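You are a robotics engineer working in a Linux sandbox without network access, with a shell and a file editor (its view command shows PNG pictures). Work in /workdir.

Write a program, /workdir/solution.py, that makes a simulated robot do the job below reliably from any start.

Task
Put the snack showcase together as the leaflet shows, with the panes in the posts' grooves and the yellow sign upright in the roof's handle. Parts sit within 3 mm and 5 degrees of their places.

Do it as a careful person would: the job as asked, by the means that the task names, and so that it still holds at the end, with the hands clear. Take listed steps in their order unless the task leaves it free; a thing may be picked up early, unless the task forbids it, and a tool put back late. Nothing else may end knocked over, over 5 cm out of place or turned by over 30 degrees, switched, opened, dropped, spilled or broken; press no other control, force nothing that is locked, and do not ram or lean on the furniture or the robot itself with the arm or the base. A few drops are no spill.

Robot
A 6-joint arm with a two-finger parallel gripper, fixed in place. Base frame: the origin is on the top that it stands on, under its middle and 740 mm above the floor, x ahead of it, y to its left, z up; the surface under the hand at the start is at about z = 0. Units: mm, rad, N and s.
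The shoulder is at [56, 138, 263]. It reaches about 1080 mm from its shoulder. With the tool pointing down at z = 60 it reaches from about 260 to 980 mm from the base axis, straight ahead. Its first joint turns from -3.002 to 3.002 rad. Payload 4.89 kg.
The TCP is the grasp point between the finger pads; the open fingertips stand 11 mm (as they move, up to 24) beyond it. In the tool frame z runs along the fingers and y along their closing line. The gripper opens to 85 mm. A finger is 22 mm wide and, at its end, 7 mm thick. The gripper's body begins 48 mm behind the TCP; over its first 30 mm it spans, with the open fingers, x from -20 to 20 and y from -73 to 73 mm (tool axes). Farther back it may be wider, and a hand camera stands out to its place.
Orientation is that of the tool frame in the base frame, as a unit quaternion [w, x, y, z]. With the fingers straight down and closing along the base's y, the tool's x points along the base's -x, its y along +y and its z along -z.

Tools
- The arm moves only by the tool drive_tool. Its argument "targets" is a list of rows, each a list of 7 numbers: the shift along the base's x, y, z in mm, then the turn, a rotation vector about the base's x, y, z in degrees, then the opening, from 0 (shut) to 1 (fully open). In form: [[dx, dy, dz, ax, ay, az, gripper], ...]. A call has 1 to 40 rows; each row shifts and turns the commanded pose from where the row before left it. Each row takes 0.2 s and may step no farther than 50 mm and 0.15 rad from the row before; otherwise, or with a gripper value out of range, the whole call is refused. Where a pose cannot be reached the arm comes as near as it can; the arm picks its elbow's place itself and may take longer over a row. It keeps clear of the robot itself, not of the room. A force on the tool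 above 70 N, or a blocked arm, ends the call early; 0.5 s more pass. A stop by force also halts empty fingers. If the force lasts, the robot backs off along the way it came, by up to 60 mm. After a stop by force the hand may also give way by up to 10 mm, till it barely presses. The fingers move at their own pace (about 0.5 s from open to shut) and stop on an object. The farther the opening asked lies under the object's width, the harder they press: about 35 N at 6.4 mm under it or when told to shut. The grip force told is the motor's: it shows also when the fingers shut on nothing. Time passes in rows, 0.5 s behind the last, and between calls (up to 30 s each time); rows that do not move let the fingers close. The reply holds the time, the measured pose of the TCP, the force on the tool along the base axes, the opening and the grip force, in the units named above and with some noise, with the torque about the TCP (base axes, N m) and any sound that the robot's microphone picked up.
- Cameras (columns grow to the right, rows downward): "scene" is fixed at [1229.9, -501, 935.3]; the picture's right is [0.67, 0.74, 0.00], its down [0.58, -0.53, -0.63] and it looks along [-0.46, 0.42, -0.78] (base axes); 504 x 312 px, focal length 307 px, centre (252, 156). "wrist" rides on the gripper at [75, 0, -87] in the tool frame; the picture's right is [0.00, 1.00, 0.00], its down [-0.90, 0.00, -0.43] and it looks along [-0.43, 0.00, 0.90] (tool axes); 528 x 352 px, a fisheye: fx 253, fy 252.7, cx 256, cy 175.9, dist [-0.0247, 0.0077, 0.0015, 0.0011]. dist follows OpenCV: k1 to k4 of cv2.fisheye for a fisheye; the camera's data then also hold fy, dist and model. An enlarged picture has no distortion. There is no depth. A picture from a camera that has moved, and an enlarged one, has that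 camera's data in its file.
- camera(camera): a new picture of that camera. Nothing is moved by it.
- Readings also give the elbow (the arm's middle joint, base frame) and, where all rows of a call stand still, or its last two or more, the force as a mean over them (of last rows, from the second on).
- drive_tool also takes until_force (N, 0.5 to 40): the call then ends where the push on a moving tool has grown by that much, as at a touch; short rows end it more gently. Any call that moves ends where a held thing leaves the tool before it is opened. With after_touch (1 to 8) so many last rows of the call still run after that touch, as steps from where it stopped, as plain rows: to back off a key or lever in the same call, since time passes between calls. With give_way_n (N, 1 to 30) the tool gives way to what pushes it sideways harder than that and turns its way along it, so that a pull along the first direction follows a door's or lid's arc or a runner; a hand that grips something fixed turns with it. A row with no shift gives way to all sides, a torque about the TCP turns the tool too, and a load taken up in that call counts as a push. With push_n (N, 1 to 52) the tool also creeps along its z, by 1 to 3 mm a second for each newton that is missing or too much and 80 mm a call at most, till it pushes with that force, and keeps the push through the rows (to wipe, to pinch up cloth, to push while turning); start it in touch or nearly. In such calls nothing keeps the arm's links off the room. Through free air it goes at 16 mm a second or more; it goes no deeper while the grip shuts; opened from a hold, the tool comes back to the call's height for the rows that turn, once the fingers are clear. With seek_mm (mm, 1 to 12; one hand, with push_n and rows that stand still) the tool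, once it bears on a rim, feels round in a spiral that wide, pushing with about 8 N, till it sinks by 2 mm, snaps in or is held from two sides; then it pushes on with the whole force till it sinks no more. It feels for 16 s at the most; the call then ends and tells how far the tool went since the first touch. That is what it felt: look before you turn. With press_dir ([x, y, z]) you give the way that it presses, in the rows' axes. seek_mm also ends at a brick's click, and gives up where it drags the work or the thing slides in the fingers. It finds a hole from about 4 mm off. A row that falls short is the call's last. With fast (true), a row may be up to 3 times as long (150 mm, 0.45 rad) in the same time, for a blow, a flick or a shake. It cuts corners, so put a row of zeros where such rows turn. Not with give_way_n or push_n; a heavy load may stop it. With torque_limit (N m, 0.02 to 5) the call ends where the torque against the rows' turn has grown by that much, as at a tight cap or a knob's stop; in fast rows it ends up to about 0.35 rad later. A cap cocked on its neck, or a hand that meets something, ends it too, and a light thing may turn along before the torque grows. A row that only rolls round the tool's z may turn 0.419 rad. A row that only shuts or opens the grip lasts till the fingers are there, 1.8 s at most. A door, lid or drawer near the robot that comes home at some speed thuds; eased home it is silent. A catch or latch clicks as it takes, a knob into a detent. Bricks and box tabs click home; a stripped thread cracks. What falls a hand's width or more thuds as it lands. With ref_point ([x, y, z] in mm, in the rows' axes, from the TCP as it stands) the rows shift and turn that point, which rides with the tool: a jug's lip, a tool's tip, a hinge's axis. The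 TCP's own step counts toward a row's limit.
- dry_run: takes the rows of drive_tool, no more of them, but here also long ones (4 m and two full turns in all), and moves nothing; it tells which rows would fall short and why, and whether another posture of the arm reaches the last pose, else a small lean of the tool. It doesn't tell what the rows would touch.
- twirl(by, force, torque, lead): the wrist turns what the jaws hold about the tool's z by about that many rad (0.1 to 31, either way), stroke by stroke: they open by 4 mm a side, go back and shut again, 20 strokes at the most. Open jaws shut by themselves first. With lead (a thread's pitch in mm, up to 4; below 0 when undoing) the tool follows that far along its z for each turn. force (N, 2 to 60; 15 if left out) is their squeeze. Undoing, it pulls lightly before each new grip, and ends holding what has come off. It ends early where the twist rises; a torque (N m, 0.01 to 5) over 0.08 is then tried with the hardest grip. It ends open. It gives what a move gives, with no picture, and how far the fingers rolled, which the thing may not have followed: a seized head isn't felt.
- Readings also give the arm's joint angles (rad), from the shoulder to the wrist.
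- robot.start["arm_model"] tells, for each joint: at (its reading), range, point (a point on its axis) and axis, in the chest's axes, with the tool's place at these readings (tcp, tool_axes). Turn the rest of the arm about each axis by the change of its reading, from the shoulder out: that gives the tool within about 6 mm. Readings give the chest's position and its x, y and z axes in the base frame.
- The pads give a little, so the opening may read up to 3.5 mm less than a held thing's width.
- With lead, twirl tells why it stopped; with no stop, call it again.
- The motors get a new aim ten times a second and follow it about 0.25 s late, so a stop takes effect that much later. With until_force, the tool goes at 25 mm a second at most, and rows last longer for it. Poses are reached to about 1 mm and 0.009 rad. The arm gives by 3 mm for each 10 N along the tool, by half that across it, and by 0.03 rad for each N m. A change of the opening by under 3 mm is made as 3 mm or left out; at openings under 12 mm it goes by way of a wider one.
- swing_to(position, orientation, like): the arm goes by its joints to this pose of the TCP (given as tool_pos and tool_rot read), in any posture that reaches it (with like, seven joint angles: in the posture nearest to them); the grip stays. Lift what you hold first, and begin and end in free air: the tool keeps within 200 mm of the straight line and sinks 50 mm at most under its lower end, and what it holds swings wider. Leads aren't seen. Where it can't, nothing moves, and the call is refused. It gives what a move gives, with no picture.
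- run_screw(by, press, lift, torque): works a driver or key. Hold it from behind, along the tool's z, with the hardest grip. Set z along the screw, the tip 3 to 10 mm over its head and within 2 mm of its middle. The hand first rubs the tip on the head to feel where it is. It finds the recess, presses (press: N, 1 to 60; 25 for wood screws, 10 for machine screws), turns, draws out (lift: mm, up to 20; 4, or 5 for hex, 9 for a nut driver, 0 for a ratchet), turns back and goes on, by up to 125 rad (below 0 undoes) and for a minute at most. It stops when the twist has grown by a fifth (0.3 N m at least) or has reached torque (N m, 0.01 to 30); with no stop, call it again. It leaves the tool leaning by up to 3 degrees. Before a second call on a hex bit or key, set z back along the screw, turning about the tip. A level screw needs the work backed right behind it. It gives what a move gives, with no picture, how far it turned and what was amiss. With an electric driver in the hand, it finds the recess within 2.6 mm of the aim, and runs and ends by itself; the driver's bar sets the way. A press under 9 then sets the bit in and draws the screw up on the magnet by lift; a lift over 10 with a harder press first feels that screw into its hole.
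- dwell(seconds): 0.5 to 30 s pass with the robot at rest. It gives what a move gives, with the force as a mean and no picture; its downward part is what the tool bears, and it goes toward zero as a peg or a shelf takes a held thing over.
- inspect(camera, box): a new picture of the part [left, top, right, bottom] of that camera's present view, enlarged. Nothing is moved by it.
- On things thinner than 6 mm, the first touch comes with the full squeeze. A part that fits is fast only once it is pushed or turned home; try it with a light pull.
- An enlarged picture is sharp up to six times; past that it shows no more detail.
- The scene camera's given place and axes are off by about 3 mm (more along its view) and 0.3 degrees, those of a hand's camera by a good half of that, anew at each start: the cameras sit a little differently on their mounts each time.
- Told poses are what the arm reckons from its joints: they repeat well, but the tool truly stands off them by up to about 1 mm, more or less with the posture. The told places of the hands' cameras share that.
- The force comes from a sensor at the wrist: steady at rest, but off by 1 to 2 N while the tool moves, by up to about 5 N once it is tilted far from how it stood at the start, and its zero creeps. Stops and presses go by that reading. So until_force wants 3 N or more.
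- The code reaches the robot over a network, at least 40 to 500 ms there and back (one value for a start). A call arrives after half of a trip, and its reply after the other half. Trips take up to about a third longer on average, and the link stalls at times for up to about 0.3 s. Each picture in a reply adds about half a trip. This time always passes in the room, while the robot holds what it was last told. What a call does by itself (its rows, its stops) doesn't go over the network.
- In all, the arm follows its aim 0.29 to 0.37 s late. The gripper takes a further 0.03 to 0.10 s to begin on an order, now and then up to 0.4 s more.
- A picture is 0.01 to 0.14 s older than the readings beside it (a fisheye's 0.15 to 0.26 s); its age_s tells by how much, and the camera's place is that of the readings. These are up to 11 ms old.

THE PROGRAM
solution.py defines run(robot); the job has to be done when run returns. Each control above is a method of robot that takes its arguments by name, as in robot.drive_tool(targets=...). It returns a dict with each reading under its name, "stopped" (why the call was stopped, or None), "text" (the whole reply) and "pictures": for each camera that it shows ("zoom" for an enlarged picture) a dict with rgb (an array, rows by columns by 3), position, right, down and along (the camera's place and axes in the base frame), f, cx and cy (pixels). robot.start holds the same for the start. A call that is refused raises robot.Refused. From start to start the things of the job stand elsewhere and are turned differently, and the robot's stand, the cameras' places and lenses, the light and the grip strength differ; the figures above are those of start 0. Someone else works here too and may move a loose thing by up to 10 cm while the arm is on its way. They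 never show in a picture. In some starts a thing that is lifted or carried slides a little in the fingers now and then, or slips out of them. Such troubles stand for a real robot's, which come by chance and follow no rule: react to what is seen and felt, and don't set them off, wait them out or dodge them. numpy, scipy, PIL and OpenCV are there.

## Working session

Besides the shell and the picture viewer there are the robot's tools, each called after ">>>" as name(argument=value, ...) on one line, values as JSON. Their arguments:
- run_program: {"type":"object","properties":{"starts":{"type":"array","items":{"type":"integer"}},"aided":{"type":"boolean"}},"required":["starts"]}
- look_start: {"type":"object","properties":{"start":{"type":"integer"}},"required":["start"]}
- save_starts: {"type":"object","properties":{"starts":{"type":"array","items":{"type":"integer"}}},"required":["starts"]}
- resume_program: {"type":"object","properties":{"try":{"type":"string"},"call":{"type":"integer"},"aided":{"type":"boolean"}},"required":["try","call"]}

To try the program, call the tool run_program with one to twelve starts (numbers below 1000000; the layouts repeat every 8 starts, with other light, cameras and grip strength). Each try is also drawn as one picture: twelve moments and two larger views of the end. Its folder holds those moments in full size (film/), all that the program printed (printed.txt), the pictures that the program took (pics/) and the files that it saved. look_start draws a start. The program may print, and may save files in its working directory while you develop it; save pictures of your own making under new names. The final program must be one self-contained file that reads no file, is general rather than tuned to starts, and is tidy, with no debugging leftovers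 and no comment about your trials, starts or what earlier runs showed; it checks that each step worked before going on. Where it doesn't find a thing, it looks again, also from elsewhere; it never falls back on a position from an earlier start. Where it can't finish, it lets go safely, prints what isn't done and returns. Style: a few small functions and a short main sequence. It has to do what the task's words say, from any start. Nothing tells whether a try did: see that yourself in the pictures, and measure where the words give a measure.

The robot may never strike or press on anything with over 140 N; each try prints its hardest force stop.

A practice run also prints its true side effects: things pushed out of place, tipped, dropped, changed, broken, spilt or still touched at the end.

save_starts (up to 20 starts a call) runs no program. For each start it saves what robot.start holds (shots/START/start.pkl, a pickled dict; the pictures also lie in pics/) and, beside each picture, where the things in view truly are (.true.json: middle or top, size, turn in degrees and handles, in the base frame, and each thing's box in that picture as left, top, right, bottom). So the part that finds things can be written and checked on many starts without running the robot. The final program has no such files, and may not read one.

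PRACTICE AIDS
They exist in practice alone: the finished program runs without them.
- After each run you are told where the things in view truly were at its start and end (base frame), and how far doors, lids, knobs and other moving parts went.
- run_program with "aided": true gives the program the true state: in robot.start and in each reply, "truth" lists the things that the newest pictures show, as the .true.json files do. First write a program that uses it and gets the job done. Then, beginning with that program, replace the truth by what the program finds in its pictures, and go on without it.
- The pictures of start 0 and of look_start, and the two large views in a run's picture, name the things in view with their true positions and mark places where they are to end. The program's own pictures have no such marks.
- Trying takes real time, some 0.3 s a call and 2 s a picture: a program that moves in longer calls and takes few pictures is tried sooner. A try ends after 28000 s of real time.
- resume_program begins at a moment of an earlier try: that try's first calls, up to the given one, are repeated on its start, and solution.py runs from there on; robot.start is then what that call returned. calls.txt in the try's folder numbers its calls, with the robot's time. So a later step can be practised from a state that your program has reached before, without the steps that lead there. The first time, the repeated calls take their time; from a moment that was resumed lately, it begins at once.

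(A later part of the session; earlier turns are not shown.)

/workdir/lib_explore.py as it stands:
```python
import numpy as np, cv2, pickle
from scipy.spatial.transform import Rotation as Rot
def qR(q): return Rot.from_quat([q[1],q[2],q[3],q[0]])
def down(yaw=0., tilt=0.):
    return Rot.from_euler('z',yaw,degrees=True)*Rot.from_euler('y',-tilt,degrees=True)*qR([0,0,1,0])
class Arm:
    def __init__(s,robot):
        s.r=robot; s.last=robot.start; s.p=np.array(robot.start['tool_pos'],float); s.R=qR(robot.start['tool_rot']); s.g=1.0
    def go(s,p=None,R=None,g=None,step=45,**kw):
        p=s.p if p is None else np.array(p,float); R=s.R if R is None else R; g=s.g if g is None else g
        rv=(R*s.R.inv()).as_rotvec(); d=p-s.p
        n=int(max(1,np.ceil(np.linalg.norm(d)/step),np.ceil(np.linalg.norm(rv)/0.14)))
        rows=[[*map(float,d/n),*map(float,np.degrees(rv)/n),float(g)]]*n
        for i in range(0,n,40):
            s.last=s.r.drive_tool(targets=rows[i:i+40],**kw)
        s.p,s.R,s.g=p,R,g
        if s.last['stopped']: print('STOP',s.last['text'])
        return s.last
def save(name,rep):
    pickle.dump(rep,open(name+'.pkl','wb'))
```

```bash
cd /workdir; cat > mont.py <<'EOF'
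import sys, cv2, numpy as np
# mont.py out cols scale files...
out,cols,sc=sys.argv[1],int(sys.argv[2]),float(sys.argv[3])
ims=[cv2.imread(f) for f in sys.argv[4:]]
ims=[cv2.resize(i,None,fx=sc,fy=sc,interpolation=cv2.INTER_CUBIC if sc>=1 else cv2.INTER_AREA) for i in ims]
h=max(i.shape[0] for i in ims); w=max(i.shape[1] for i in ims)
rows=-(-len(ims)//cols)
M=np.zeros((rows*h,cols*w,3),np.uint8)
for k,i in enumerate(ims):
    y,x=k//cols*h,k%cols*w
    M[y:y+i.shape[0],x:x+i.shape[1]]=i
    cv2.putText(M,sys.argv[4+k].split('/')[-1][:-4],(x+3,y+14),0,0.45,(0,255,255),1)
cv2.imwrite(out,M)
EOF
python3 mont.py tmp/a.png 2 1.3 runs/003_start1/pics/00{6,7,8,9}_zoom.png
```

```text
(no output)
```

View /workdir/tmp/a.png

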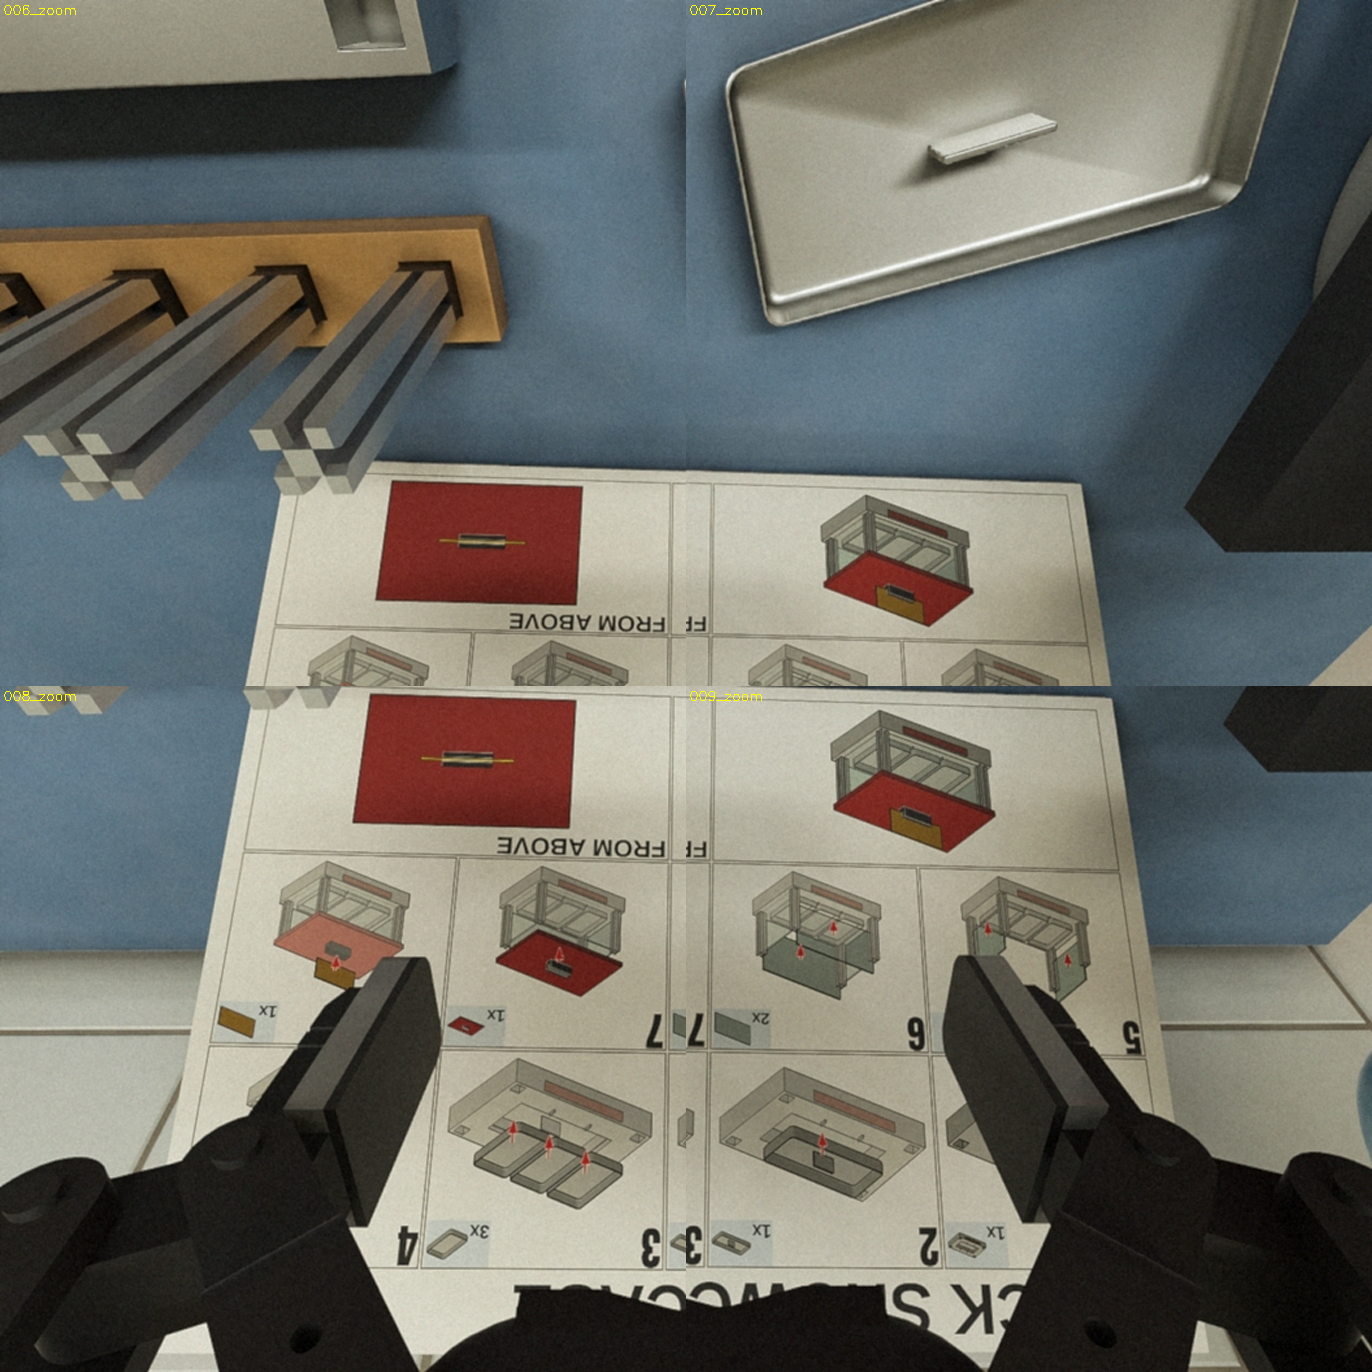

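```bash
cd /workdir; cat >> lib_explore.py <<'EOF'
def fish_project(pic,P):
    d=np.asarray(P,float)-pic['position']; x,y,z=d@pic['right'],d@pic['down'],d@pic['along']
    if pic.get('model')!='fisheye': return np.stack([pic['f']*x/z+pic['cx'],pic['f']*y/z+pic['cy']],-1)
    r=np.hypot(x,y); th=np.arctan2(r,z); k=pic['dist']
    td=th*(1+k[0]*th**2+k[1]*th**4+k[2]*th**6+k[3]*th**8); s=td/np.maximum(r,1e-9)
    return np.stack([pic['f']*x*s+pic['cx'],pic['fy']*y*s+pic['cy']],-1)
def wrist_cam(rep):
    R=qR(rep['tool_rot']); 
    return dict(position=np.array(rep['tool_pos'])+R.apply([75,0,-87]),right=R.apply([0,1,0]),down=R.apply([-.9028,0,-.4301]),along=R.apply([-.4301,0,.9028]),f=253.,fy=252.7,cx=256.,cy=175.9,dist=[-0.0247,0.0077,0.0015,0.0011],model='fisheye')
def zoom_at(a,P,half):
    u,v=fish_project(wrist_cam(a.last),P)
    box=[int(max(0,u-half)),int(max(0,v-half)),int(min(527,u+half)),int(min(351,v+half))]
    r=a.r.inspect(camera='wrist',box=box)
    print('zoom',P,box,r['text'],r['pictures']['zoom']['f'])
    return r
def still(a,n=2):
    a.last=a.r.drive_tool(targets=[[0,0,0,0,0,0,a.g]]*n); return a.last
EOF
cat lib_explore.py > solution.py; cat >> solution.py <<'EOF'
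def run(robot):
    a=Arm(robot)
    robot.inspect(camera='scene',box=[40,60,130,125]);robot.inspect(camera='scene',box=[100,55,190,120])
    robot.inspect(camera='scene',box=[50,110,140,185]);robot.inspect(camera='scene',box=[110,100,200,170])
    a.go([660,-116,330],down(0,0)); robot.camera(camera='wrist')
    zoom_at(a,[599,-116,55],130)
    a.go([660,-116,200],down(0,0)); robot.camera(camera='wrist')
    zoom_at(a,[599,-116,55],90)
    a.go([800,-190,130],down(0,0)); robot.camera(camera='wrist')
    zoom_at(a,[725,-190,55],45)
    a.go([540,-190,130],down(0,0)); robot.camera(camera='wrist')
    zoom_at(a,[475,-195,55],45)
    a.go([650,-170,130],down(0,0)); robot.camera(camera='wrist')
    zoom_at(a,[599,-170,55],80)
    a.go([340,-189,250],down(0,0)); robot.camera(camera='wrist')
    zoom_at(a,[261,-189,20],130)
    a.go([340,-189,120],down(0,0)); robot.camera(camera='wrist')
    zoom_at(a,[261,-189,30],70)
    a.go([340,-189,260],down(0,0))
    a.go([640,50,240],down(0,0)); robot.camera(camera='wrist')
    zoom_at(a,[565,50,164],90)
    a.go([860,-50,250],down(0,0)); robot.camera(camera='wrist')
    zoom_at(a,[890,-50,70],110)
    a.go([860,-240,200],down(0,0)); robot.camera(camera='wrist')
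    zoom_at(a,[860,-240,10],100)
    for t in (0,10,20,30,40):
        for x in (1000,1040,1080):
            rv=np.degrees((down(0,t)*a.R.inv()).as_rotvec())
            print(t,x,robot.dry_run(targets=[[x-860,0,-180,*map(float,rv),1]])['text'])
EOF
```

```text
(no output)
```

>>> run_program(starts=[1])

```text
start 1: the program ran to its end; ended at 31 s after 50 calls; force stops 0; side effects: none; picture: runs/004_start1/film.png
truly, at the start (base frame, mm): showcase base middle [599.0, -116.0, 29.0], turned 2.0 degrees; water pan middle [268.0, -2.0, 14.0], turned 15.0 degrees; snack tray middle [811.0, -232.0, 10.0], turned 6.0 degrees; snack tray middle [917.0, -243.0, 10.0], turned -5.0 degrees; snack tray middle [1079.0, -191.0, 10.0], turned 19.0 degrees; corner post middle [475.0, 49.0, 84.0], turned 1.0 degrees; corner post middle [535.0, 50.0, 84.0], turned 1.0 degrees; corner post middle [595.0, 51.0, 84.0], turned 1.0 degrees; corner post middle [655.0, 53.0, 84.0], turned 1.0 degrees; short pane middle [890.0, -72.0, 70.0], turned -3.0 degrees; short pane middle [892.0, -39.0, 70.0], turned -3.0 degrees; long pane middle [894.0, -6.0, 70.0], turned -3.0 degrees; long pane middle [896.0, 27.0, 70.0], turned -3.0 degrees; showcase roof middle [261.0, -189.0, 20.0], turned 2.0 degrees; snack sign middle [888.0, -107.0, 36.0], turned -3.0 degrees; leaflet middle [376.0, 244.0, 133.0], turned -2.0 degrees
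truly, at the end (base frame, mm): showcase base middle [599.0, -116.0, 29.0], turned 2.0 degrees; water pan middle [268.0, -2.0, 14.0], turned 15.0 degrees; snack tray middle [811.0, -232.0, 10.0], turned 6.0 degrees; snack tray middle [917.0, -243.0, 10.0], turned -5.0 degrees; snack tray middle [1079.0, -191.0, 10.0], turned 19.0 degrees; corner post middle [475.0, 49.0, 84.0], turned 1.0 degrees; corner post middle [535.0, 50.0, 84.0], turned 1.0 degrees; corner post middle [595.0, 51.0, 84.0], turned 1.0 degrees; corner post middle [655.0, 53.0, 84.0], turned 1.0 degrees; short pane middle [890.0, -72.0, 70.0], turned -3.0 degrees; short pane middle [892.0, -39.0, 70.0], turned -3.0 degrees; long pane middle [894.0, -6.0, 70.0], turned -3.0 degrees; long pane middle [896.0, 27.0, 70.0], turned -3.0 degrees; showcase roof middle [261.0, -189.0, 20.0], turned 2.0 degrees; snack sign middle [888.0, -107.0, 36.0], turned -3.0 degrees; pane stand middle [892.0, -41.0, 13.0], turned -3.0 degrees
mes; it has an f, cx and cy of its own 1143.6
zoom [475, -195, 55] [203, 34, 293, 124] 4.77 times; it has an f, cx and cy of its own 1206.2
zoom [599, -170, 55] [175, 21, 335, 181] 2.72 times; it has an f, cx and cy of its own 688.2
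zoom [261, -189, 20] [125, 0, 385, 190] 1.46 times; it has an f, cx and cy of its own 369.8
zoom [261, -189, 30] [186, 0, 326, 129] 2.99 times; it has an f, cx and cy of its own 755.9
zoom [565, 50, 164] [165, 0, 345, 156] 2.27 times; it has an f, cx and cy of its own 573.8
zoom [890, -50, 70] [146, 49, 366, 269] 2.01 times; it has an f, cx and cy of its own 508.7
zoom [860, -240, 10] [155, 31, 355, 231] 2.17 times; it has an f, cx and cy of its own 548.3
0 1000 would fall short: row 1 (row 1: joint 3 at its end (1 is at the shoulder); short by 73.0 mm and 0.0 rad; no clear posture reaches the last pose from here; it does with the tool turned by [0.0, -0.524, 0.0] rad about the base axes)
0 1040 would fall short: row 1 (row 1: joint 3 at its end (1 is at the shoulder); short by 124.0 mm and 0.0 rad; no clear posture reaches the last pose from here)
0 1080 would fall short: row 1 (row 1: joint 3 at its end (1 is at the shoulder); short by 167.0 mm and 0.0 rad; no clear posture reaches the last pose from here)
10 1000 would fall short: row 1 (row 1: joint 3 at its end (1 is at the shoulder); short by 5.0 mm and 0.0 rad; no clear posture reaches the last pose from here; it does with the tool turned by [0.0, -0.524, 0.0] rad about the base axes)
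10 1040 would fall short: row 1 (row 1: joint 3 at its end (1 is at the shoulder); short by 76.0 mm and 0.052 rad; no clear posture reaches the last pose from here)
10 1080 would fall short: row 1 (row 1: joint 3 at its end (1 is at the shoulder); short by 136.0 mm and 0.07 rad; no clear posture reaches the last pose from here)
20 1000 every row is in reach
20 1040 would fall short: row 1 (row 1: joint 3 at its end (1 is at the shoulder); short by 12.0 mm and 0.017 rad; no clear posture reaches the last pose from here)
20 1080 would fall short: row 1 (row 1: joint 3 at its end (1 is at the shoulder); short by 88.0 mm and 0.105 rad; no clear posture reaches the last pose from here)
30 1000 every row is in reach
30 1040 every row is in reach
30 1080 would fall short: row 1 (row 1: joint 3 at its end (1 is at the shoulder); short by 34.0 mm and 0.052 rad; no clear posture reaches the last pose from here)
40 1000 every row is in reach
40 1040 every row is in reach
40 1080 every row is in reach
```

```bash
cd /workdir; ls runs/004_start1/pics/*.png; P=runs/004_start1/pics; python3 mont.py tmp/a.png 2 1.5 $P/00{1,2,3,4}_zoom.png; python3 mont.py tmp/b.png 3 1 $(ls $P/*_zoom.png | tail -n +5 | head -9)
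```

```text
runs/004_start1/pics/000_scene.png
runs/004_start1/pics/000_wrist.png
runs/004_start1/pics/001_zoom.png
runs/004_start1/pics/002_zoom.png
runs/004_start1/pics/003_zoom.png
runs/004_start1/pics/004_zoom.png
runs/004_start1/pics/006_wrist.png
runs/004_start1/pics/007_zoom.png
runs/004_start1/pics/010_wrist.png
runs/004_start1/pics/011_zoom.png
runs/004_start1/pics/013_wrist.png
runs/004_start1/pics/014_zoom.png
runs/004_start1/pics/017_wrist.png
runs/004_start1/pics/018_zoom.png
runs/004_start1/pics/020_wrist.png
runs/004_start1/pics/021_zoom.png
runs/004_start1/pics/023_wrist.png
runs/004_start1/pics/025_zoom.png
runs/004_start1/pics/027_wrist.png
runs/004_start1/pics/028_zoom.png
runs/004_start1/pics/032_wrist.png
runs/004_start1/pics/033_zoom.png
runs/004_start1/pics/035_wrist.png
runs/004_start1/pics/036_zoom.png
runs/004_start1/pics/038_wrist.png
runs/004_start1/pics/040_zoom.png
```

View /workdir/tmp/a.png

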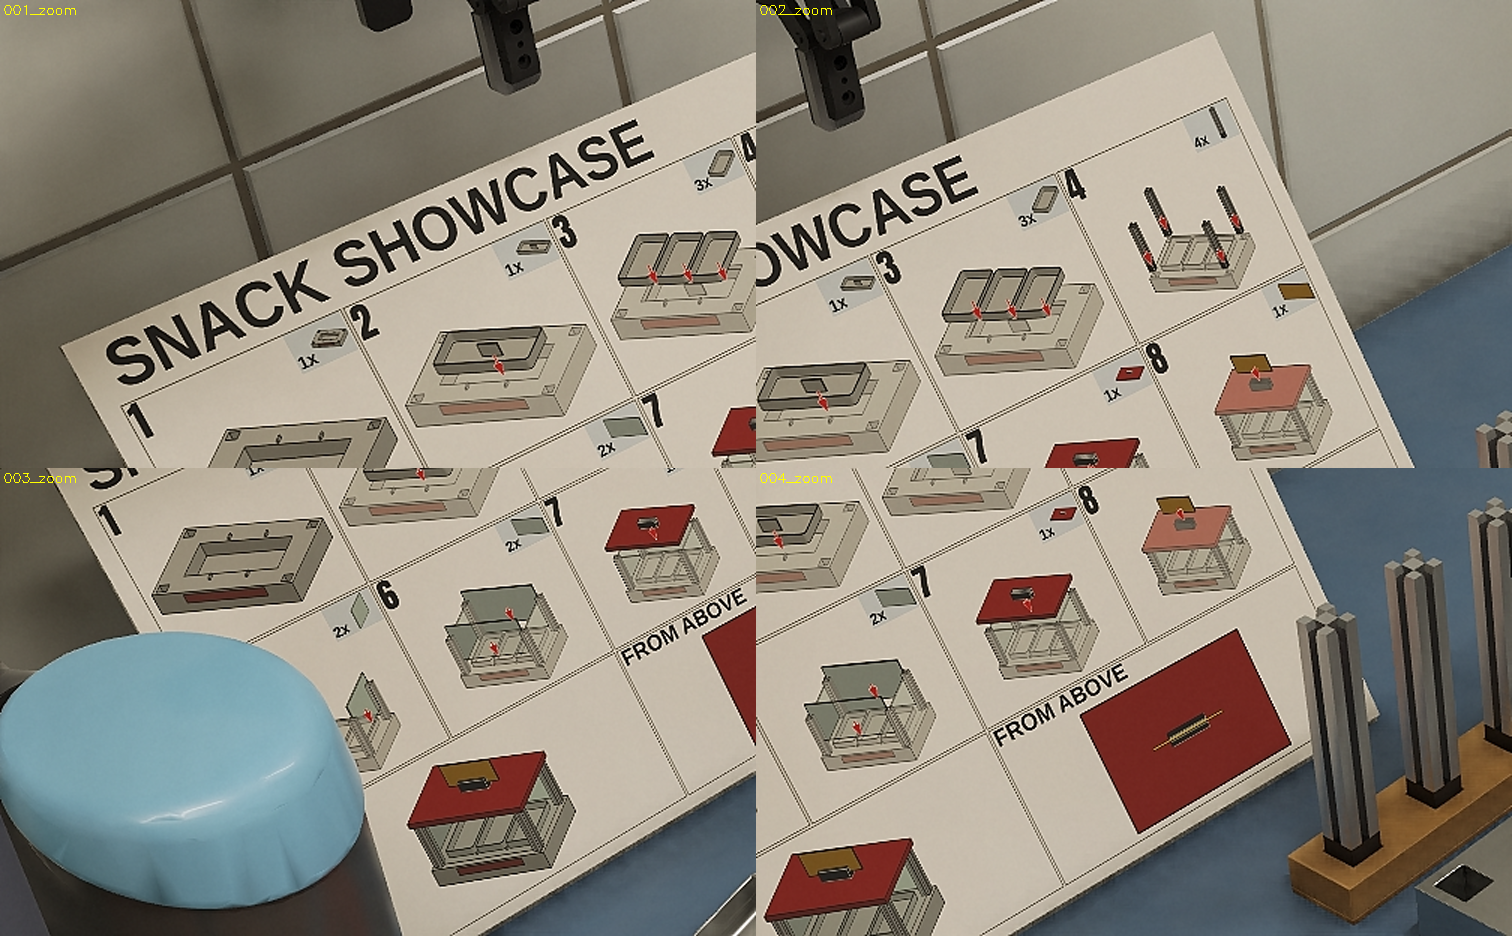

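View /workdir/tmp/b.png

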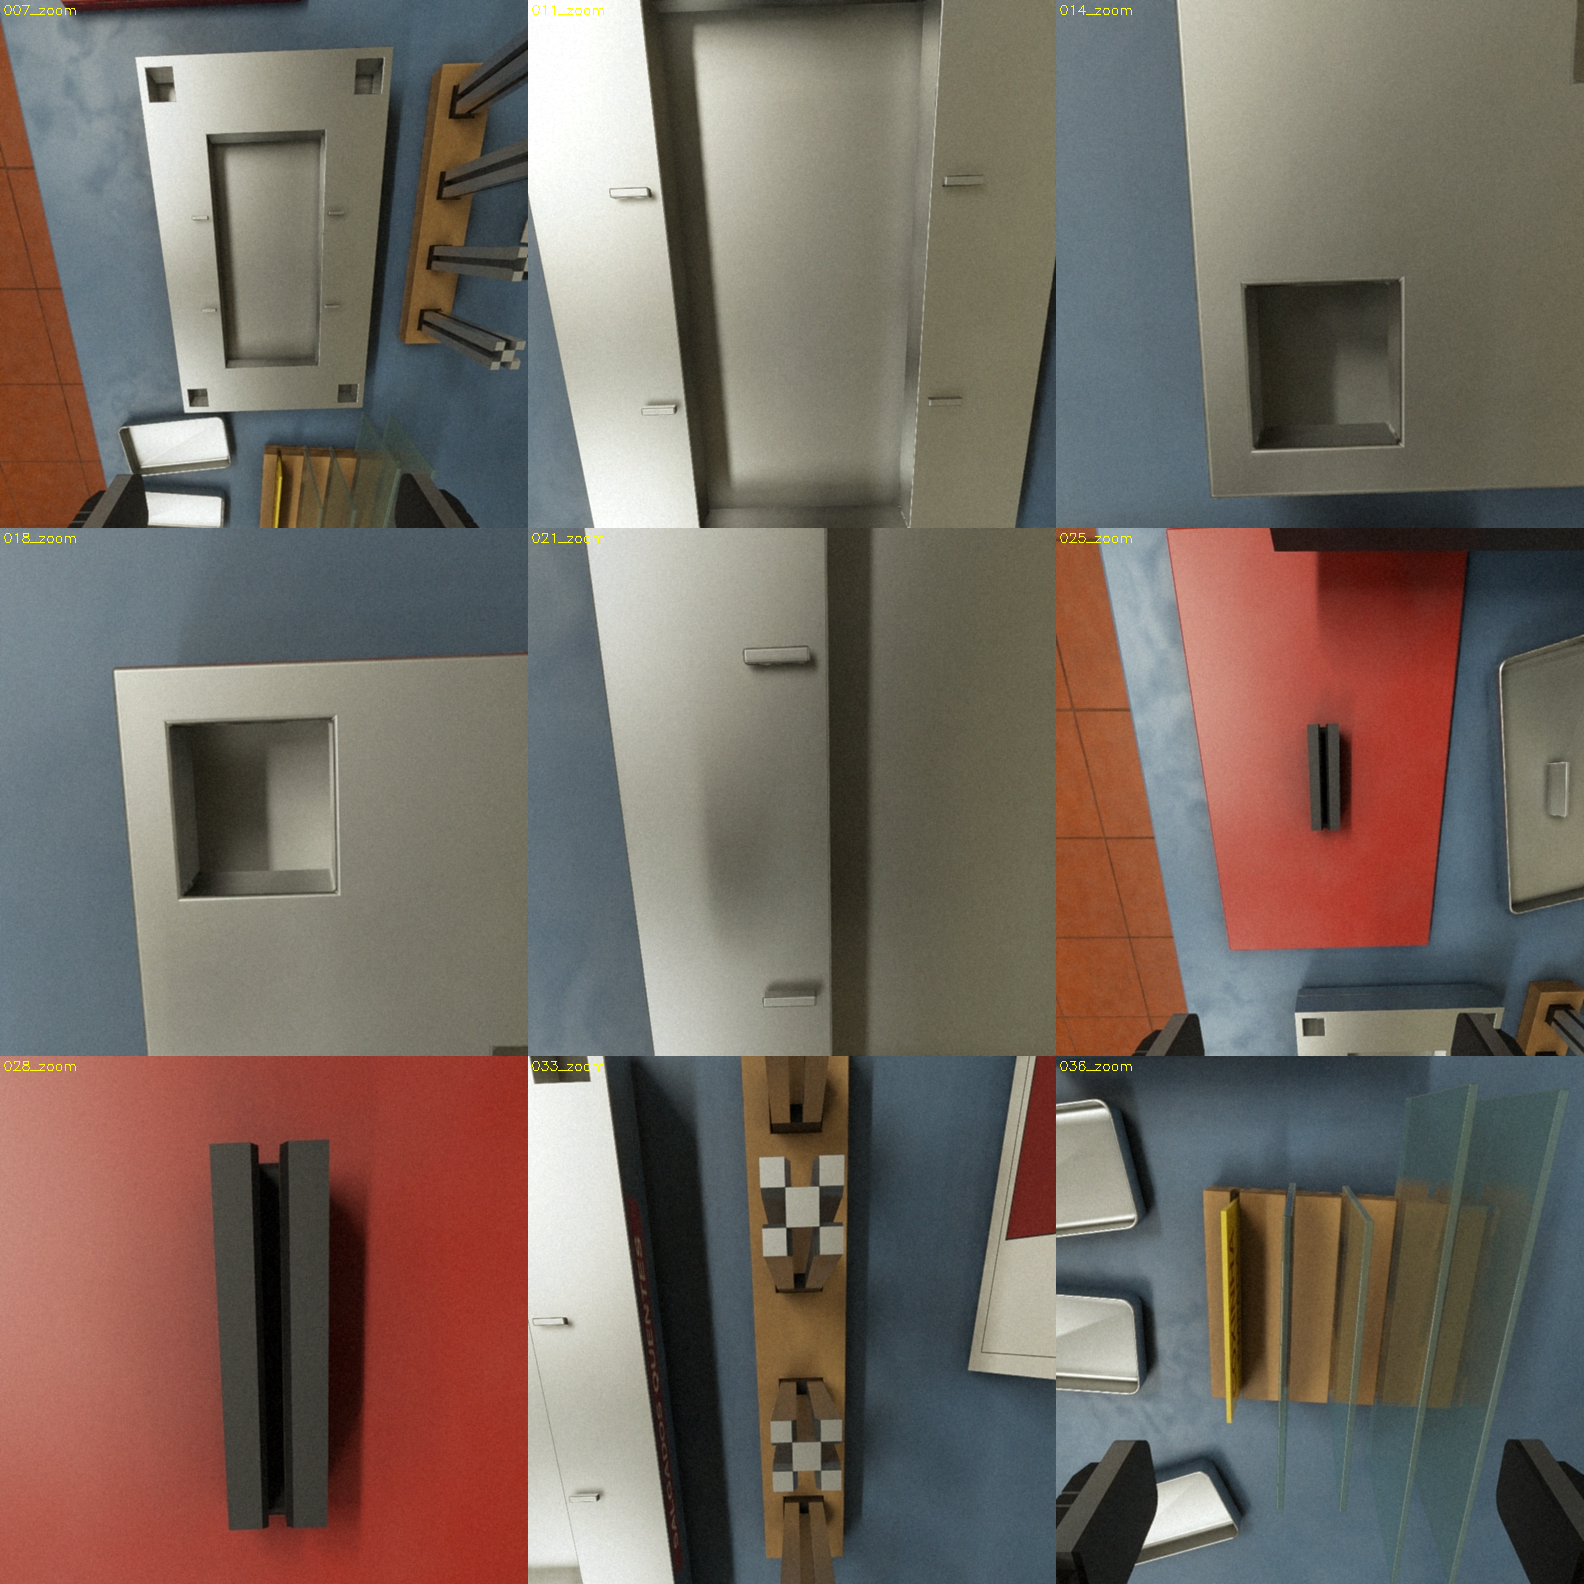

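```bash
cd /workdir; cat > devtools.py <<'EOF'
import json, cv2, numpy as np
def load(path):
    path=path.replace('.png','')
    d=json.load(open(path+'.json'))
    p={k:(np.array(v,float) if isinstance(v,list) else v) for k,v in d.items()}
    p['rgb']=cv2.imread(path+'.png')[:,:,::-1].copy()
    return p
def project(pic,P):
    d=np.asarray(P,float)-pic['position']; x,y,z=d@pic['right'],d@pic['down'],d@pic['along']
    if pic.get('model')!='fisheye': return np.stack([pic['f']*x/z+pic['cx'],pic['f']*y/z+pic['cy']],-1)
    r=np.hypot(x,y); th=np.arctan2(r,z); k=pic['dist']
    td=th*(1+k[0]*th**2+k[1]*th**4+k[2]*th**6+k[3]*th**8); s=td/np.maximum(r,1e-9)
    return np.stack([pic['f']*x*s+pic['cx'],pic['fy']*y*s+pic['cy']],-1)
def ray(pic,u,v):
    d=pic['along']+pic['right']*(u-pic['cx'])/pic['f']+pic['down']*(v-pic['cy'])/pic['f']
    return d/np.linalg.norm(d)
def onz(pic,u,v,z):
    d=ray(pic,u,v); return pic['position']+d*(z-pic['position'][2])/d[2]
def tri(*obs):
    A=np.zeros((3,3));b=np.zeros(3)
    for pic,u,v in obs:
        d=ray(pic,u,v); M=np.eye(3)-np.outer(d,d); A+=M; b+=M@pic['position']
    return np.linalg.solve(A,b)
def top(pic,c,yaw,z,hx,hy,res):
    xs=np.arange(-hx,hx+1e-6,res); ys=np.arange(hy,-hy-1e-6,-res)
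    X,Y=np.meshgrid(xs,ys); a=np.radians(yaw)
    P=np.stack([c[0]+X*np.cos(a)-Y*np.sin(a),c[1]+X*np.sin(a)+Y*np.cos(a),np.full_like(X,z)],-1)
    uv=project(pic,P).astype(np.float32)
    return cv2.remap(pic['rgb'],uv[...,0],uv[...,1],cv2.INTER_LINEAR)
def wr(name,rgb): cv2.imwrite(name,np.ascontiguousarray(rgb[:,:,::-1]))
EOF
python3 - <<'EOF'
from devtools import *
P='runs/004_start1/pics/'
a=load(P+'007_zoom');b=load(P+'014_zoom');c=load(P+'018_zoom');d=load(P+'011_zoom');e=load(P+'021_zoom')
np.set_printoptions(precision=1,suppress=True)
for z in (50,52,53,54,57):
    print(z,'corners',[onz(a,*uv,z)[:2] for uv in [(136,58),(393,47),(362,407),(185,412)]])
    print('  near', onz(b,1211-1056,496,z), onz(c,115,670-528,z))
    print('  sock', [onz(b,u-1056,v,z)[:2] for u,v in [(1242,283),(1404,278),(1404,447),(1252,451)]])
    print('  sock', [onz(c,u,v-528,z)[:2] for u,v in [(165,721),(337,715),(340,895),(178,900)]])
    print('  well',[onz(a,*uv,z)[:2] for uv in [(206,135),(326,130),(321,365),(226,367)]])
print('tri',tri((a,136,58),(c,115,670-528)),tri((a,185,412),(b,1211-1056,496)))
print('div',[onz(e,u-528,v-528,57) for u,v in [(744,650),(809,647),(809,660),(763,997),(816,995),(816,1005)]])
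print('div',[onz(d,u-528,v,57) for u,v in [(610,192),(650,192),(945,180),(983,180),(642,409),(675,409),(930,401),(962,401)]])
r=load(P+'025_zoom');h=load(P+'028_zoom')
print('handle',[onz(h,u,v-1056,40) for u,v in [(211,1144),(250,1143),(288,1141),(329,1140),(229,1529),(262,1528),(294,1527),(328,1526)]])
for z in (10,14,16,18,20): print('roof',z,[onz(r,u-1056,v-528,z) for u,v in [(1229,950),(1429,944),(1167,531),(1468,552)]])
for z in (80,100): print('plate',[onz(r,u-1056,v-528,z) for u,v in [(1274,550),(1580,550)]])
p=load(P+'033_zoom')
print('post',[onz(p,u-528,v-1056,164) for u,v in [(759,1157),(786,1157),(819,1156),(844,1156),(762,1187),(763,1227),(764,1256),(843,1255)]])
for i in range(8):
    s=load(f'shots/{i}/pics/000_scene')
s=load('shots/2/pics/000_scene');t=load('shots/1/pics/000_scene')
print('plate corner',tri((s,280/1.5,(848-468)/1.5),(t,(1006-756)/1.5,357/1.5)),tri((s,275/1.5,(862-468)/1.5),(t,(1003-756)/1.5,372/1.5)))
EOF
```

```text
50 corners [array([ 459.6, -213.8]), array([453.3, -22.3]), array([744.1, -12.9]), array([ 750. , -204.5])]
  near [ 750.5 -206.    50. ] [ 458.  -214.6   50. ]
  sock [array([ 723.4, -200.9]), array([ 722.8, -179.6]), array([ 743.9, -178.9]), array([ 744.4, -200.1])]
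  sock [array([ 463.6, -208.8]), array([ 462.9, -187.5]), array([ 484.2, -186.8]), array([ 484.8, -208.2])]
  well [array([ 506.2, -164.7]), array([502.9, -68.6]), array([697.2, -60.1]), array([ 699.3, -157.6])]
52 corners [array([ 460.3, -213.3]), array([454. , -22.9]), array([743.2, -13.4]), array([ 749.1, -204. ])]
  near [ 750.2 -205.8   52. ] [ 458.1 -214.4   52. ]
  sock [array([ 723.4, -200.7]), array([ 722.8, -179.7]), array([ 743.6, -179.1]), array([ 744.2, -200. ])]
  sock [array([ 463.6, -208.6]), array([ 463. , -187.5]), array([ 484. , -186.9]), array([ 484.6, -208. ])]
  well [array([ 506.7, -164.4]), array([503.4, -68.8]), array([696.6, -60.4]), array([ 698.7, -157.4])]
53 corners [array([ 460.6, -213. ]), array([454.3, -23.1]), array([742.8, -13.7]), array([ 748.7, -203.8])]
  near [ 750.  -205.8   53. ] [ 458.1 -214.2   53. ]
  sock [array([ 723.4, -200.7]), array([ 722.8, -179.8]), array([ 743.5, -179.1]), array([ 744. , -199.9])]
  sock [array([ 463.6, -208.5]), array([ 463. , -187.5]), array([ 483.8, -186.9]), array([ 484.5, -207.9])]
  well [array([ 506.9, -164.3]), array([503.6, -69. ]), array([696.3, -60.6]), array([ 698.4, -157.3])]
54 corners [array([ 461. , -212.7]), array([454.7, -23.4]), array([742.4, -14. ]), array([ 748.2, -203.6])]
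  near [ 749.8 -205.7   54. ] [ 458.2 -214.1   54. ]
  sock [array([ 723.4, -200.6]), array([ 722.8, -179.9]), array([ 743.4, -179.2]), array([ 743.9, -199.9])]
  sock [array([ 463.6, -208.4]), array([ 463. , -187.6]), array([ 483.7, -186.9]), array([ 484.3, -207.8])]
  well [array([ 507.1, -164.2]), array([503.8, -69.1]), array([696. , -60.8]), array([ 698.1, -157.2])]
57 corners [array([ 462., -212.]), array([455.8, -24.1]), array([741.1, -14.8]), array([ 746.9, -202.8])]
  near [ 749.4 -205.4   57. ] [ 458.3 -213.7   57. ]
  sock [array([ 723.4, -200.4]), array([ 722.8, -180.1]), array([ 743. , -179.4]), array([ 743.6, -199.7])]
  sock [array([ 463.7, -208.1]), array([ 463. , -187.6]), array([ 483.4, -187. ]), array([ 484. , -207.5])]
  well [array([ 507.7, -163.8]), array([504.5, -69.5]), array([695. , -61.2]), array([ 697.1, -156.8])]
tri [ 457.8 -215.3   44.6] [ 751.2 -205.8   46.7]
div [array([ 563.6, -180.5,   57. ]), array([ 563. , -167.3,   57. ]), array([ 565.3, -167.3,   57. ]), array([ 639. , -178.1,   57. ]), array([ 638.4, -164.9,   57. ]), array([ 641.1, -164.9,   57. ])]
div [array([ 564.7, -179.5,   57. ]), array([ 564.7, -165.6,   57. ]), array([561.1, -64. ,  57. ]), array([561.1, -51. ,  57. ]), array([ 640.3, -176.9,   57. ]), array([ 640.3, -163.6,   57. ]), array([637. , -61.3,  57. ]), array([637. , -48.5,  57. ])]
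handle [array([ 229.4, -199.1,   40. ]), array([ 229.2, -192.1,   40. ]), array([ 228.9, -185.4,   40. ]), array([ 228.8, -178.1,   40. ]), array([ 297.2, -197.2,   40. ]), array([ 297. , -190.1,   40. ]), array([ 296.8, -183.1,   40. ]), array([ 296.6, -175.7,   40. ])]
roof 10 [array([ 410.2, -278.8,   10. ]), array([404. , -86.2,  10. ]), array([ 121.3, -286.5,   10. ]), array([130.9, -95.2,  10. ])]
roof 14 [array([ 408.4, -277.7,   14. ]), array([402.3, -87.5,  14. ]), array([ 123.1, -285.3,   14. ]), array([132.5, -96.4,  14. ])]
roof 16 [array([ 407.5, -277.2,   16. ]), array([401.4, -88.1,  16. ]), array([ 124. , -284.7,   16. ]), array([133.3, -96.9,  16. ])]
roof 18 [array([ 406.7, -276.6,   18. ]), array([400.6, -88.7,  18. ]), array([ 124.9, -284.1,   18. ]), array([134.1, -97.5,  18. ])]
roof 20 [array([ 405.8, -276.1,   20. ]), array([399.7, -89.4,  20. ]), array([ 125.7, -283.5,   20. ]), array([135. , -98.1,  20. ])]
plate [array([ 158.8, -213. ,   80. ]), array([158.8, -59. ,  80. ])]
plate [array([ 167.1, -211.1,  100. ]), array([167. , -69.2, 100. ])]
post [array([528.1,  41.5, 164. ]), array([528.1,  47.7, 164. ]), array([527.9,  55.3, 164. ]), array([527.9,  61. , 164. ]), array([533.7,  42. , 164. ]), array([541.7,  42.1, 164. ]), array([547.6,  42.2, 164. ]), array([547.4,  61.5, 164. ])]
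plate corner [ 139.1 -236.5  122.9] [ 119.3 -245.8  111.8]
```

```bash
cd /workdir; cat lib_explore.py > solution.py; cat >> solution.py <<'EOF'
def show(t,r): print(t,r['t'],r['tool_pos'],r['tool_rot'],r['ft_force'],r['moment'],r['finger_gap'],r['gripper_force'],r['stopped'])
def run(robot):
    a=Arm(robot)
    a.go([700,-240,300],down(0,0))
    a.go([800,-240,110],down(0,0)); still(a)
    zoom_at(a,[811,-232,10],120)
    a.go([850,-232,70],down(0,0)); still(a)
    zoom_at(a,[811,-232,10],120)
    a.go([850,-232,260],down(0,0))
    a.go([890,-130,180],down(90,25)); still(a)
    zoom_at(a,[890,-70,60],130)
    a.go([890,-130,260],down(0,0))
    a.go([330,-10,260],down(0,0))
    a.go([330,-10,160],down(0,0)); still(a)
    zoom_at(a,[268,-2,14],130)
    a.go([330,-189,160],down(0,0))
    a.go([400,-189,70],down(0,0)); still(a)
    zoom_at(a,[290,-189,30],60)
    a.go([400,-189,160],down(0,0))
    a.go([330,-189,120],down(180-15,0)); still(a); show('y165',a.last)
    a.go([330,-189,90],down(180-15,0)); still(a)
    zoom_at(a,[280,-189,30],60)
    a.go([330,-189,250],down(0,0))
    a.go([600,-116,150],down(0,0))
    for i in range(4): show('still',still(a))
    for d in ([.2,0,0],[.2,0,0],[.2,0,0],[0,.3,0],[0,.3,0],[0,0,-.3],[0,0,-.3],[-1,0,0],[1,0,0],[-1,0,0]):
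        show(str(d),a.go(a.p+d)); 
    print(a.p)
    for g in (0.5,0.25,0.1,0.0):
        show('g',a.go(g=g)); show('g',still(a)); robot.camera(camera='wrist')
    robot.inspect(camera='wrist',box=[196,160,316,280])
    robot.inspect(camera='scene',box=[140,100,290,200])
EOF
```

```text
(no output)
```

>>> run_program(starts=[1])

```text
start 1: the program ran to its end; ended at 75 s after 56 calls; force stops 0; side effects: none; picture: runs/005_start1/film.png
truly, at the start (base frame, mm): showcase base middle [599.0, -116.0, 29.0], turned 2.0 degrees; water pan middle [268.0, -2.0, 14.0], turned 15.0 degrees; snack tray middle [811.0, -232.0, 10.0], turned 6.0 degrees; snack tray middle [917.0, -243.0, 10.0], turned -5.0 degrees; snack tray middle [1079.0, -191.0, 10.0], turned 19.0 degrees; corner post middle [475.0, 49.0, 84.0], turned 1.0 degrees; corner post middle [535.0, 50.0, 84.0], turned 1.0 degrees; corner post middle [595.0, 51.0, 84.0], turned 1.0 degrees; corner post middle [655.0, 53.0, 84.0], turned 1.0 degrees; short pane middle [890.0, -72.0, 70.0], turned -3.0 degrees; short pane middle [892.0, -39.0, 70.0], turned -3.0 degrees; long pane middle [894.0, -6.0, 70.0], turned -3.0 degrees; long pane middle [896.0, 27.0, 70.0], turned -3.0 degrees; showcase roof middle [261.0, -189.0, 20.0], turned 2.0 degrees; snack sign middle [888.0, -107.0, 36.0], turned -3.0 degrees; leaflet middle [376.0, 244.0, 133.0], turned -2.0 degrees
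truly, at the end (base frame, mm): showcase base middle [599.0, -116.0, 29.0], turned 2.0 degrees; water pan middle [268.0, -2.0, 14.0], turned 15.0 degrees; snack tray middle [811.0, -232.0, 10.0], turned 6.0 degrees; snack tray middle [917.0, -243.0, 10.0], turned -5.0 degrees; snack tray middle [1079.0, -191.0, 10.0], turned 19.0 degrees; corner post middle [475.0, 49.0, 84.0], turned 1.0 degrees; corner post middle [535.0, 50.0, 84.0], turned 1.0 degrees; corner post middle [595.0, 51.0, 84.0], turned 1.0 degrees; corner post middle [655.0, 53.0, 84.0], turned 1.0 degrees; short pane middle [890.0, -72.0, 70.0], turned -3.0 degrees; short pane middle [892.0, -39.0, 70.0], turned -3.0 degrees; long pane middle [894.0, -6.0, 70.0], turned -3.0 degrees; long pane middle [896.0, 27.0, 70.0], turned -3.0 degrees; showcase roof middle [261.0, -189.0, 20.0], turned 2.0 degrees; snack sign middle [888.0, -107.0, 36.0], turned -3.0 degrees; post block middle [565.0, 51.0, 12.0], turned 1.0 degrees
ll 48.9 [619.9, -115.5, 160.6] [0.0, 0.385, 0.923, 0.002] [-1.0, -1.3, 0.8] [0.16, -0.12, 0.0] 85.3 0.1 None
still 50.2 [620.1, -115.2, 160.4] [0.0, 0.385, 0.923, 0.002] [-0.9, -1.1, 0.9] [0.14, -0.12, 0.0] 85.3 0.1 None
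still 51.4 [620.2, -115.2, 160.4] [0.0, 0.385, 0.923, 0.002] [-0.9, -1.3, 1.1] [0.17, -0.12, 0.0] 85.3 0.1 None
still 52.6 [620.2, -115.2, 160.4] [0.0, 0.385, 0.923, 0.002] [-1.0, -1.1, 0.8] [0.14, -0.12, 0.0] 85.3 0.0 None
[0.2, 0, 0] 53.7 [620.1, -115.2, 160.4] [0.0, 0.385, 0.923, 0.002] [-0.7, -1.1, 1.2] [0.15, -0.09, 0.0] 85.3 0.1 None
[0.2, 0, 0] 54.7 [620.8, -116.1, 160.3] [0.0, 0.385, 0.923, 0.002] [-0.9, -0.9, 1.0] [0.11, -0.11, 0.0] 85.3 0.1 None
[0.2, 0, 0] 55.8 [620.8, -116.0, 160.3] [0.0, 0.385, 0.923, 0.002] [-0.7, -0.7, 0.9] [0.08, -0.08, 0.0] 85.3 0.2 None
[0, 0.3, 0] 56.9 [621.5, -115.5, 160.3] [0.0, 0.385, 0.923, 0.002] [-0.6, -0.5, 1.0] [0.06, -0.08, -0.01] 85.3 0.1 None
[0, 0.3, 0] 57.9 [620.6, -114.9, 160.0] [0.0, 0.385, 0.923, 0.002] [-0.5, -0.9, 1.0] [0.11, -0.06, -0.01] 85.3 0.2 None
[0, 0, -0.3] 59.0 [620.7, -114.9, 160.1] [0.0, 0.385, 0.923, 0.002] [-0.5, -0.8, 1.0] [0.1, -0.07, -0.01] 85.3 0.0 None
[0, 0, -0.3] 60.0 [620.7, -114.9, 160.1] [0.0, 0.385, 0.923, 0.002] [-0.7, -0.8, 1.1] [0.1, -0.09, -0.01] 85.3 0.0 None
[-1, 0, 0] 61.1 [619.9, -115.3, 160.1] [0.0, 0.385, 0.923, 0.002] [-0.4, -0.9, 0.9] [0.12, -0.05, -0.01] 85.3 0.0 None
[1, 0, 0] 62.1 [620.8, -114.6, 160.2] [0.0, 0.385, 0.923, 0.002] [-0.1, -0.4, 1.1] [0.04, -0.01, 0.0] 85.3 0.1 None
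[-1, 0, 0] 63.1 [620.0, -115.2, 160.3] [0.0, 0.385, 0.923, 0.002] [0.1, -0.4, 0.7] [0.04, 0.02, 0.0] 85.3 0.1 None
[ 599.6 -115.4  149.4]
g 64.6 [620.0, -115.2, 160.3] [0.0, 0.385, 0.923, 0.002] [-0.2, -0.2, 0.8] [0.01, -0.02, 0.0] 42.8 0.1 None
g 65.8 [620.0, -115.2, 160.3] [0.0, 0.385, 0.923, 0.002] [0.4, -0.5, 1.0] [0.07, 0.06, 0.0] 42.8 0.1 None
g 67.3 [620.0, -115.2, 160.3] [0.0, 0.385, 0.923, 0.002] [0.1, -0.4, 0.7] [0.04, 0.03, 0.0] 21.6 0.1 None
g 68.5 [620.0, -115.2, 160.3] [0.0, 0.385, 0.923, 0.002] [0.4, -0.4, 1.0] [0.04, 0.06, 0.0] 21.6 0.1 None
g 70.0 [620.0, -115.2, 160.2] [0.0, 0.385, 0.923, 0.002] [0.3, -0.2, 0.7] [0.01, 0.05, 0.0] 7.6 0.0 None
g 71.3 [620.0, -115.2, 160.3] [0.0, 0.385, 0.923, 0.002] [0.2, -0.3, 0.8] [0.02, 0.03, 0.0] 7.6 0.1 None
g 72.8 [620.0, -115.2, 160.2] [0.0, 0.385, 0.923, 0.002] [0.3, -0.2, 0.7] [0.02, 0.04, 0.0] 0.0 25.9 None
g 74.0 [620.0, -115.2, 160.2] [0.0, 0.385, 0.923, 0.002] [0.2, -0.4, 0.6] [0.04, 0.03, 0.0] 0.0 25.8 None
```

```bash
cd /workdir; D=$(ls -d runs/* | tail -1); cat $D/printed.txt | cut -c1-170; ls $D/pics/*.png | xargs -n1 basename | tr '\n' ' '; python3 mont.py tmp/b.png 3 1 $(ls $D/pics/*_zoom.png | head -7) $(ls $D/pics/*_wrist.png | tail -3 | head -1) $(ls $D/pics/*_zoom.png | tail -1)
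```

```text
zoom [811, -232, 10] [144, 51, 384, 291] 1.81 times; it has an f, cx and cy of its own 456.9
zoom [811, -232, 10] [134, 3, 374, 243] 1.63 times; it has an f, cx and cy of its own 412.5
zoom [890, -70, 60] [125, 19, 385, 279] 1.54 times; it has an f, cx and cy of its own 389.4
zoom [268, -2, 14] [134, 0, 394, 208] 1.46 times; it has an f, cx and cy of its own 369.0
zoom [290, -189, 30] [195, 0, 315, 59] 3.52 times; it has an f, cx and cy of its own 889.8
y165 37.7 [349.9, -188.1, 130.8] [0.001, 0.865, -0.502, 0.0] [-0.4, -0.8, 1.1] [0.1, -0.05, -0.01] 85.3 0.0 None
zoom [280, -189, 30] [273, 154, 393, 274] 3.60 times; it has an f, cx and cy of its own 910.6
still 48.9 [619.9, -115.5, 160.6] [0.0, 0.385, 0.923, 0.002] [-1.0, -1.3, 0.8] [0.16, -0.12, 0.0] 85.3 0.1 None
still 50.2 [620.1, -115.2, 160.4] [0.0, 0.385, 0.923, 0.002] [-0.9, -1.1, 0.9] [0.14, -0.12, 0.0] 85.3 0.1 None
still 51.4 [620.2, -115.2, 160.4] [0.0, 0.385, 0.923, 0.002] [-0.9, -1.3, 1.1] [0.17, -0.12, 0.0] 85.3 0.1 None
still 52.6 [620.2, -115.2, 160.4] [0.0, 0.385, 0.923, 0.002] [-1.0, -1.1, 0.8] [0.14, -0.12, 0.0] 85.3 0.0 None
[0.2, 0, 0] 53.7 [620.1, -115.2, 160.4] [0.0, 0.385, 0.923, 0.002] [-0.7, -1.1, 1.2] [0.15, -0.09, 0.0] 85.3 0.1 None
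[0.2, 0, 0] 54.7 [620.8, -116.1, 160.3] [0.0, 0.385, 0.923, 0.002] [-0.9, -0.9, 1.0] [0.11, -0.11, 0.0] 85.3 0.1 None
[0.2, 0, 0] 55.8 [620.8, -116.0, 160.3] [0.0, 0.385, 0.923, 0.002] [-0.7, -0.7, 0.9] [0.08, -0.08, 0.0] 85.3 0.2 None
[0, 0.3, 0] 56.9 [621.5, -115.5, 160.3] [0.0, 0.385, 0.923, 0.002] [-0.6, -0.5, 1.0] [0.06, -0.08, -0.01] 85.3 0.1 None
[0, 0.3, 0] 57.9 [620.6, -114.9, 160.0] [0.0, 0.385, 0.923, 0.002] [-0.5, -0.9, 1.0] [0.11, -0.06, -0.01] 85.3 0.2 None
[0, 0, -0.3] 59.0 [620.7, -114.9, 160.1] [0.0, 0.385, 0.923, 0.002] [-0.5, -0.8, 1.0] [0.1, -0.07, -0.01] 85.3 0.0 None
[0, 0, -0.3] 60.0 [620.7, -114.9, 160.1] [0.0, 0.385, 0.923, 0.002] [-0.7, -0.8, 1.1] [0.1, -0.09, -0.01] 85.3 0.0 None
[-1, 0, 0] 61.1 [619.9, -115.3, 160.1] [0.0, 0.385, 0.923, 0.002] [-0.4, -0.9, 0.9] [0.12, -0.05, -0.01] 85.3 0.0 None
[1, 0, 0] 62.1 [620.8, -114.6, 160.2] [0.0, 0.385, 0.923, 0.002] [-0.1, -0.4, 1.1] [0.04, -0.01, 0.0] 85.3 0.1 None
[-1, 0, 0] 63.1 [620.0, -115.2, 160.3] [0.0, 0.385, 0.923, 0.002] [0.1, -0.4, 0.7] [0.04, 0.02, 0.0] 85.3 0.1 None
[ 599.6 -115.4  149.4]
g 64.6 [620.0, -115.2, 160.3] [0.0, 0.385, 0.923, 0.002] [-0.2, -0.2, 0.8] [0.01, -0.02, 0.0] 42.8 0.1 None
g 65.8 [620.0, -115.2, 160.3] [0.0, 0.385, 0.923, 0.002] [0.4, -0.5, 1.0] [0.07, 0.06, 0.0] 42.8 0.1 None
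g 67.3 [620.0, -115.2, 160.3] [0.0, 0.385, 0.923, 0.002] [0.1, -0.4, 0.7] [0.04, 0.03, 0.0] 21.6 0.1 None
g 68.5 [620.0, -115.2, 160.3] [0.0, 0.385, 0.923, 0.002] [0.4, -0.4, 1.0] [0.04, 0.06, 0.0] 21.6 0.1 None
g 70.0 [620.0, -115.2, 160.2] [0.0, 0.385, 0.923, 0.002] [0.3, -0.2, 0.7] [0.01, 0.05, 0.0] 7.6 0.0 None
g 71.3 [620.0, -115.2, 160.3] [0.0, 0.385, 0.923, 0.002] [0.2, -0.3, 0.8] [0.02, 0.03, 0.0] 7.6 0.1 None
g 72.8 [620.0, -115.2, 160.2] [0.0, 0.385, 0.923, 0.002] [0.3, -0.2, 0.7] [0.02, 0.04, 0.0] 0.0 25.9 None
g 74.0 [620.0, -115.2, 160.2] [0.0, 0.385, 0.923, 0.002] [0.2, -0.4, 0.6] [0.04, 0.03, 0.0] 0.0 25.8 None
000_scene.png 000_wrist.png 005_zoom.png 008_zoom.png 013_zoom.png 020_zoom.png 025_zoom.png 032_zoom.png 055_wrist.png 059_wrist.png 062_wrist.png 066_wrist.png 067_zoom.png 068_zoom.png 
```

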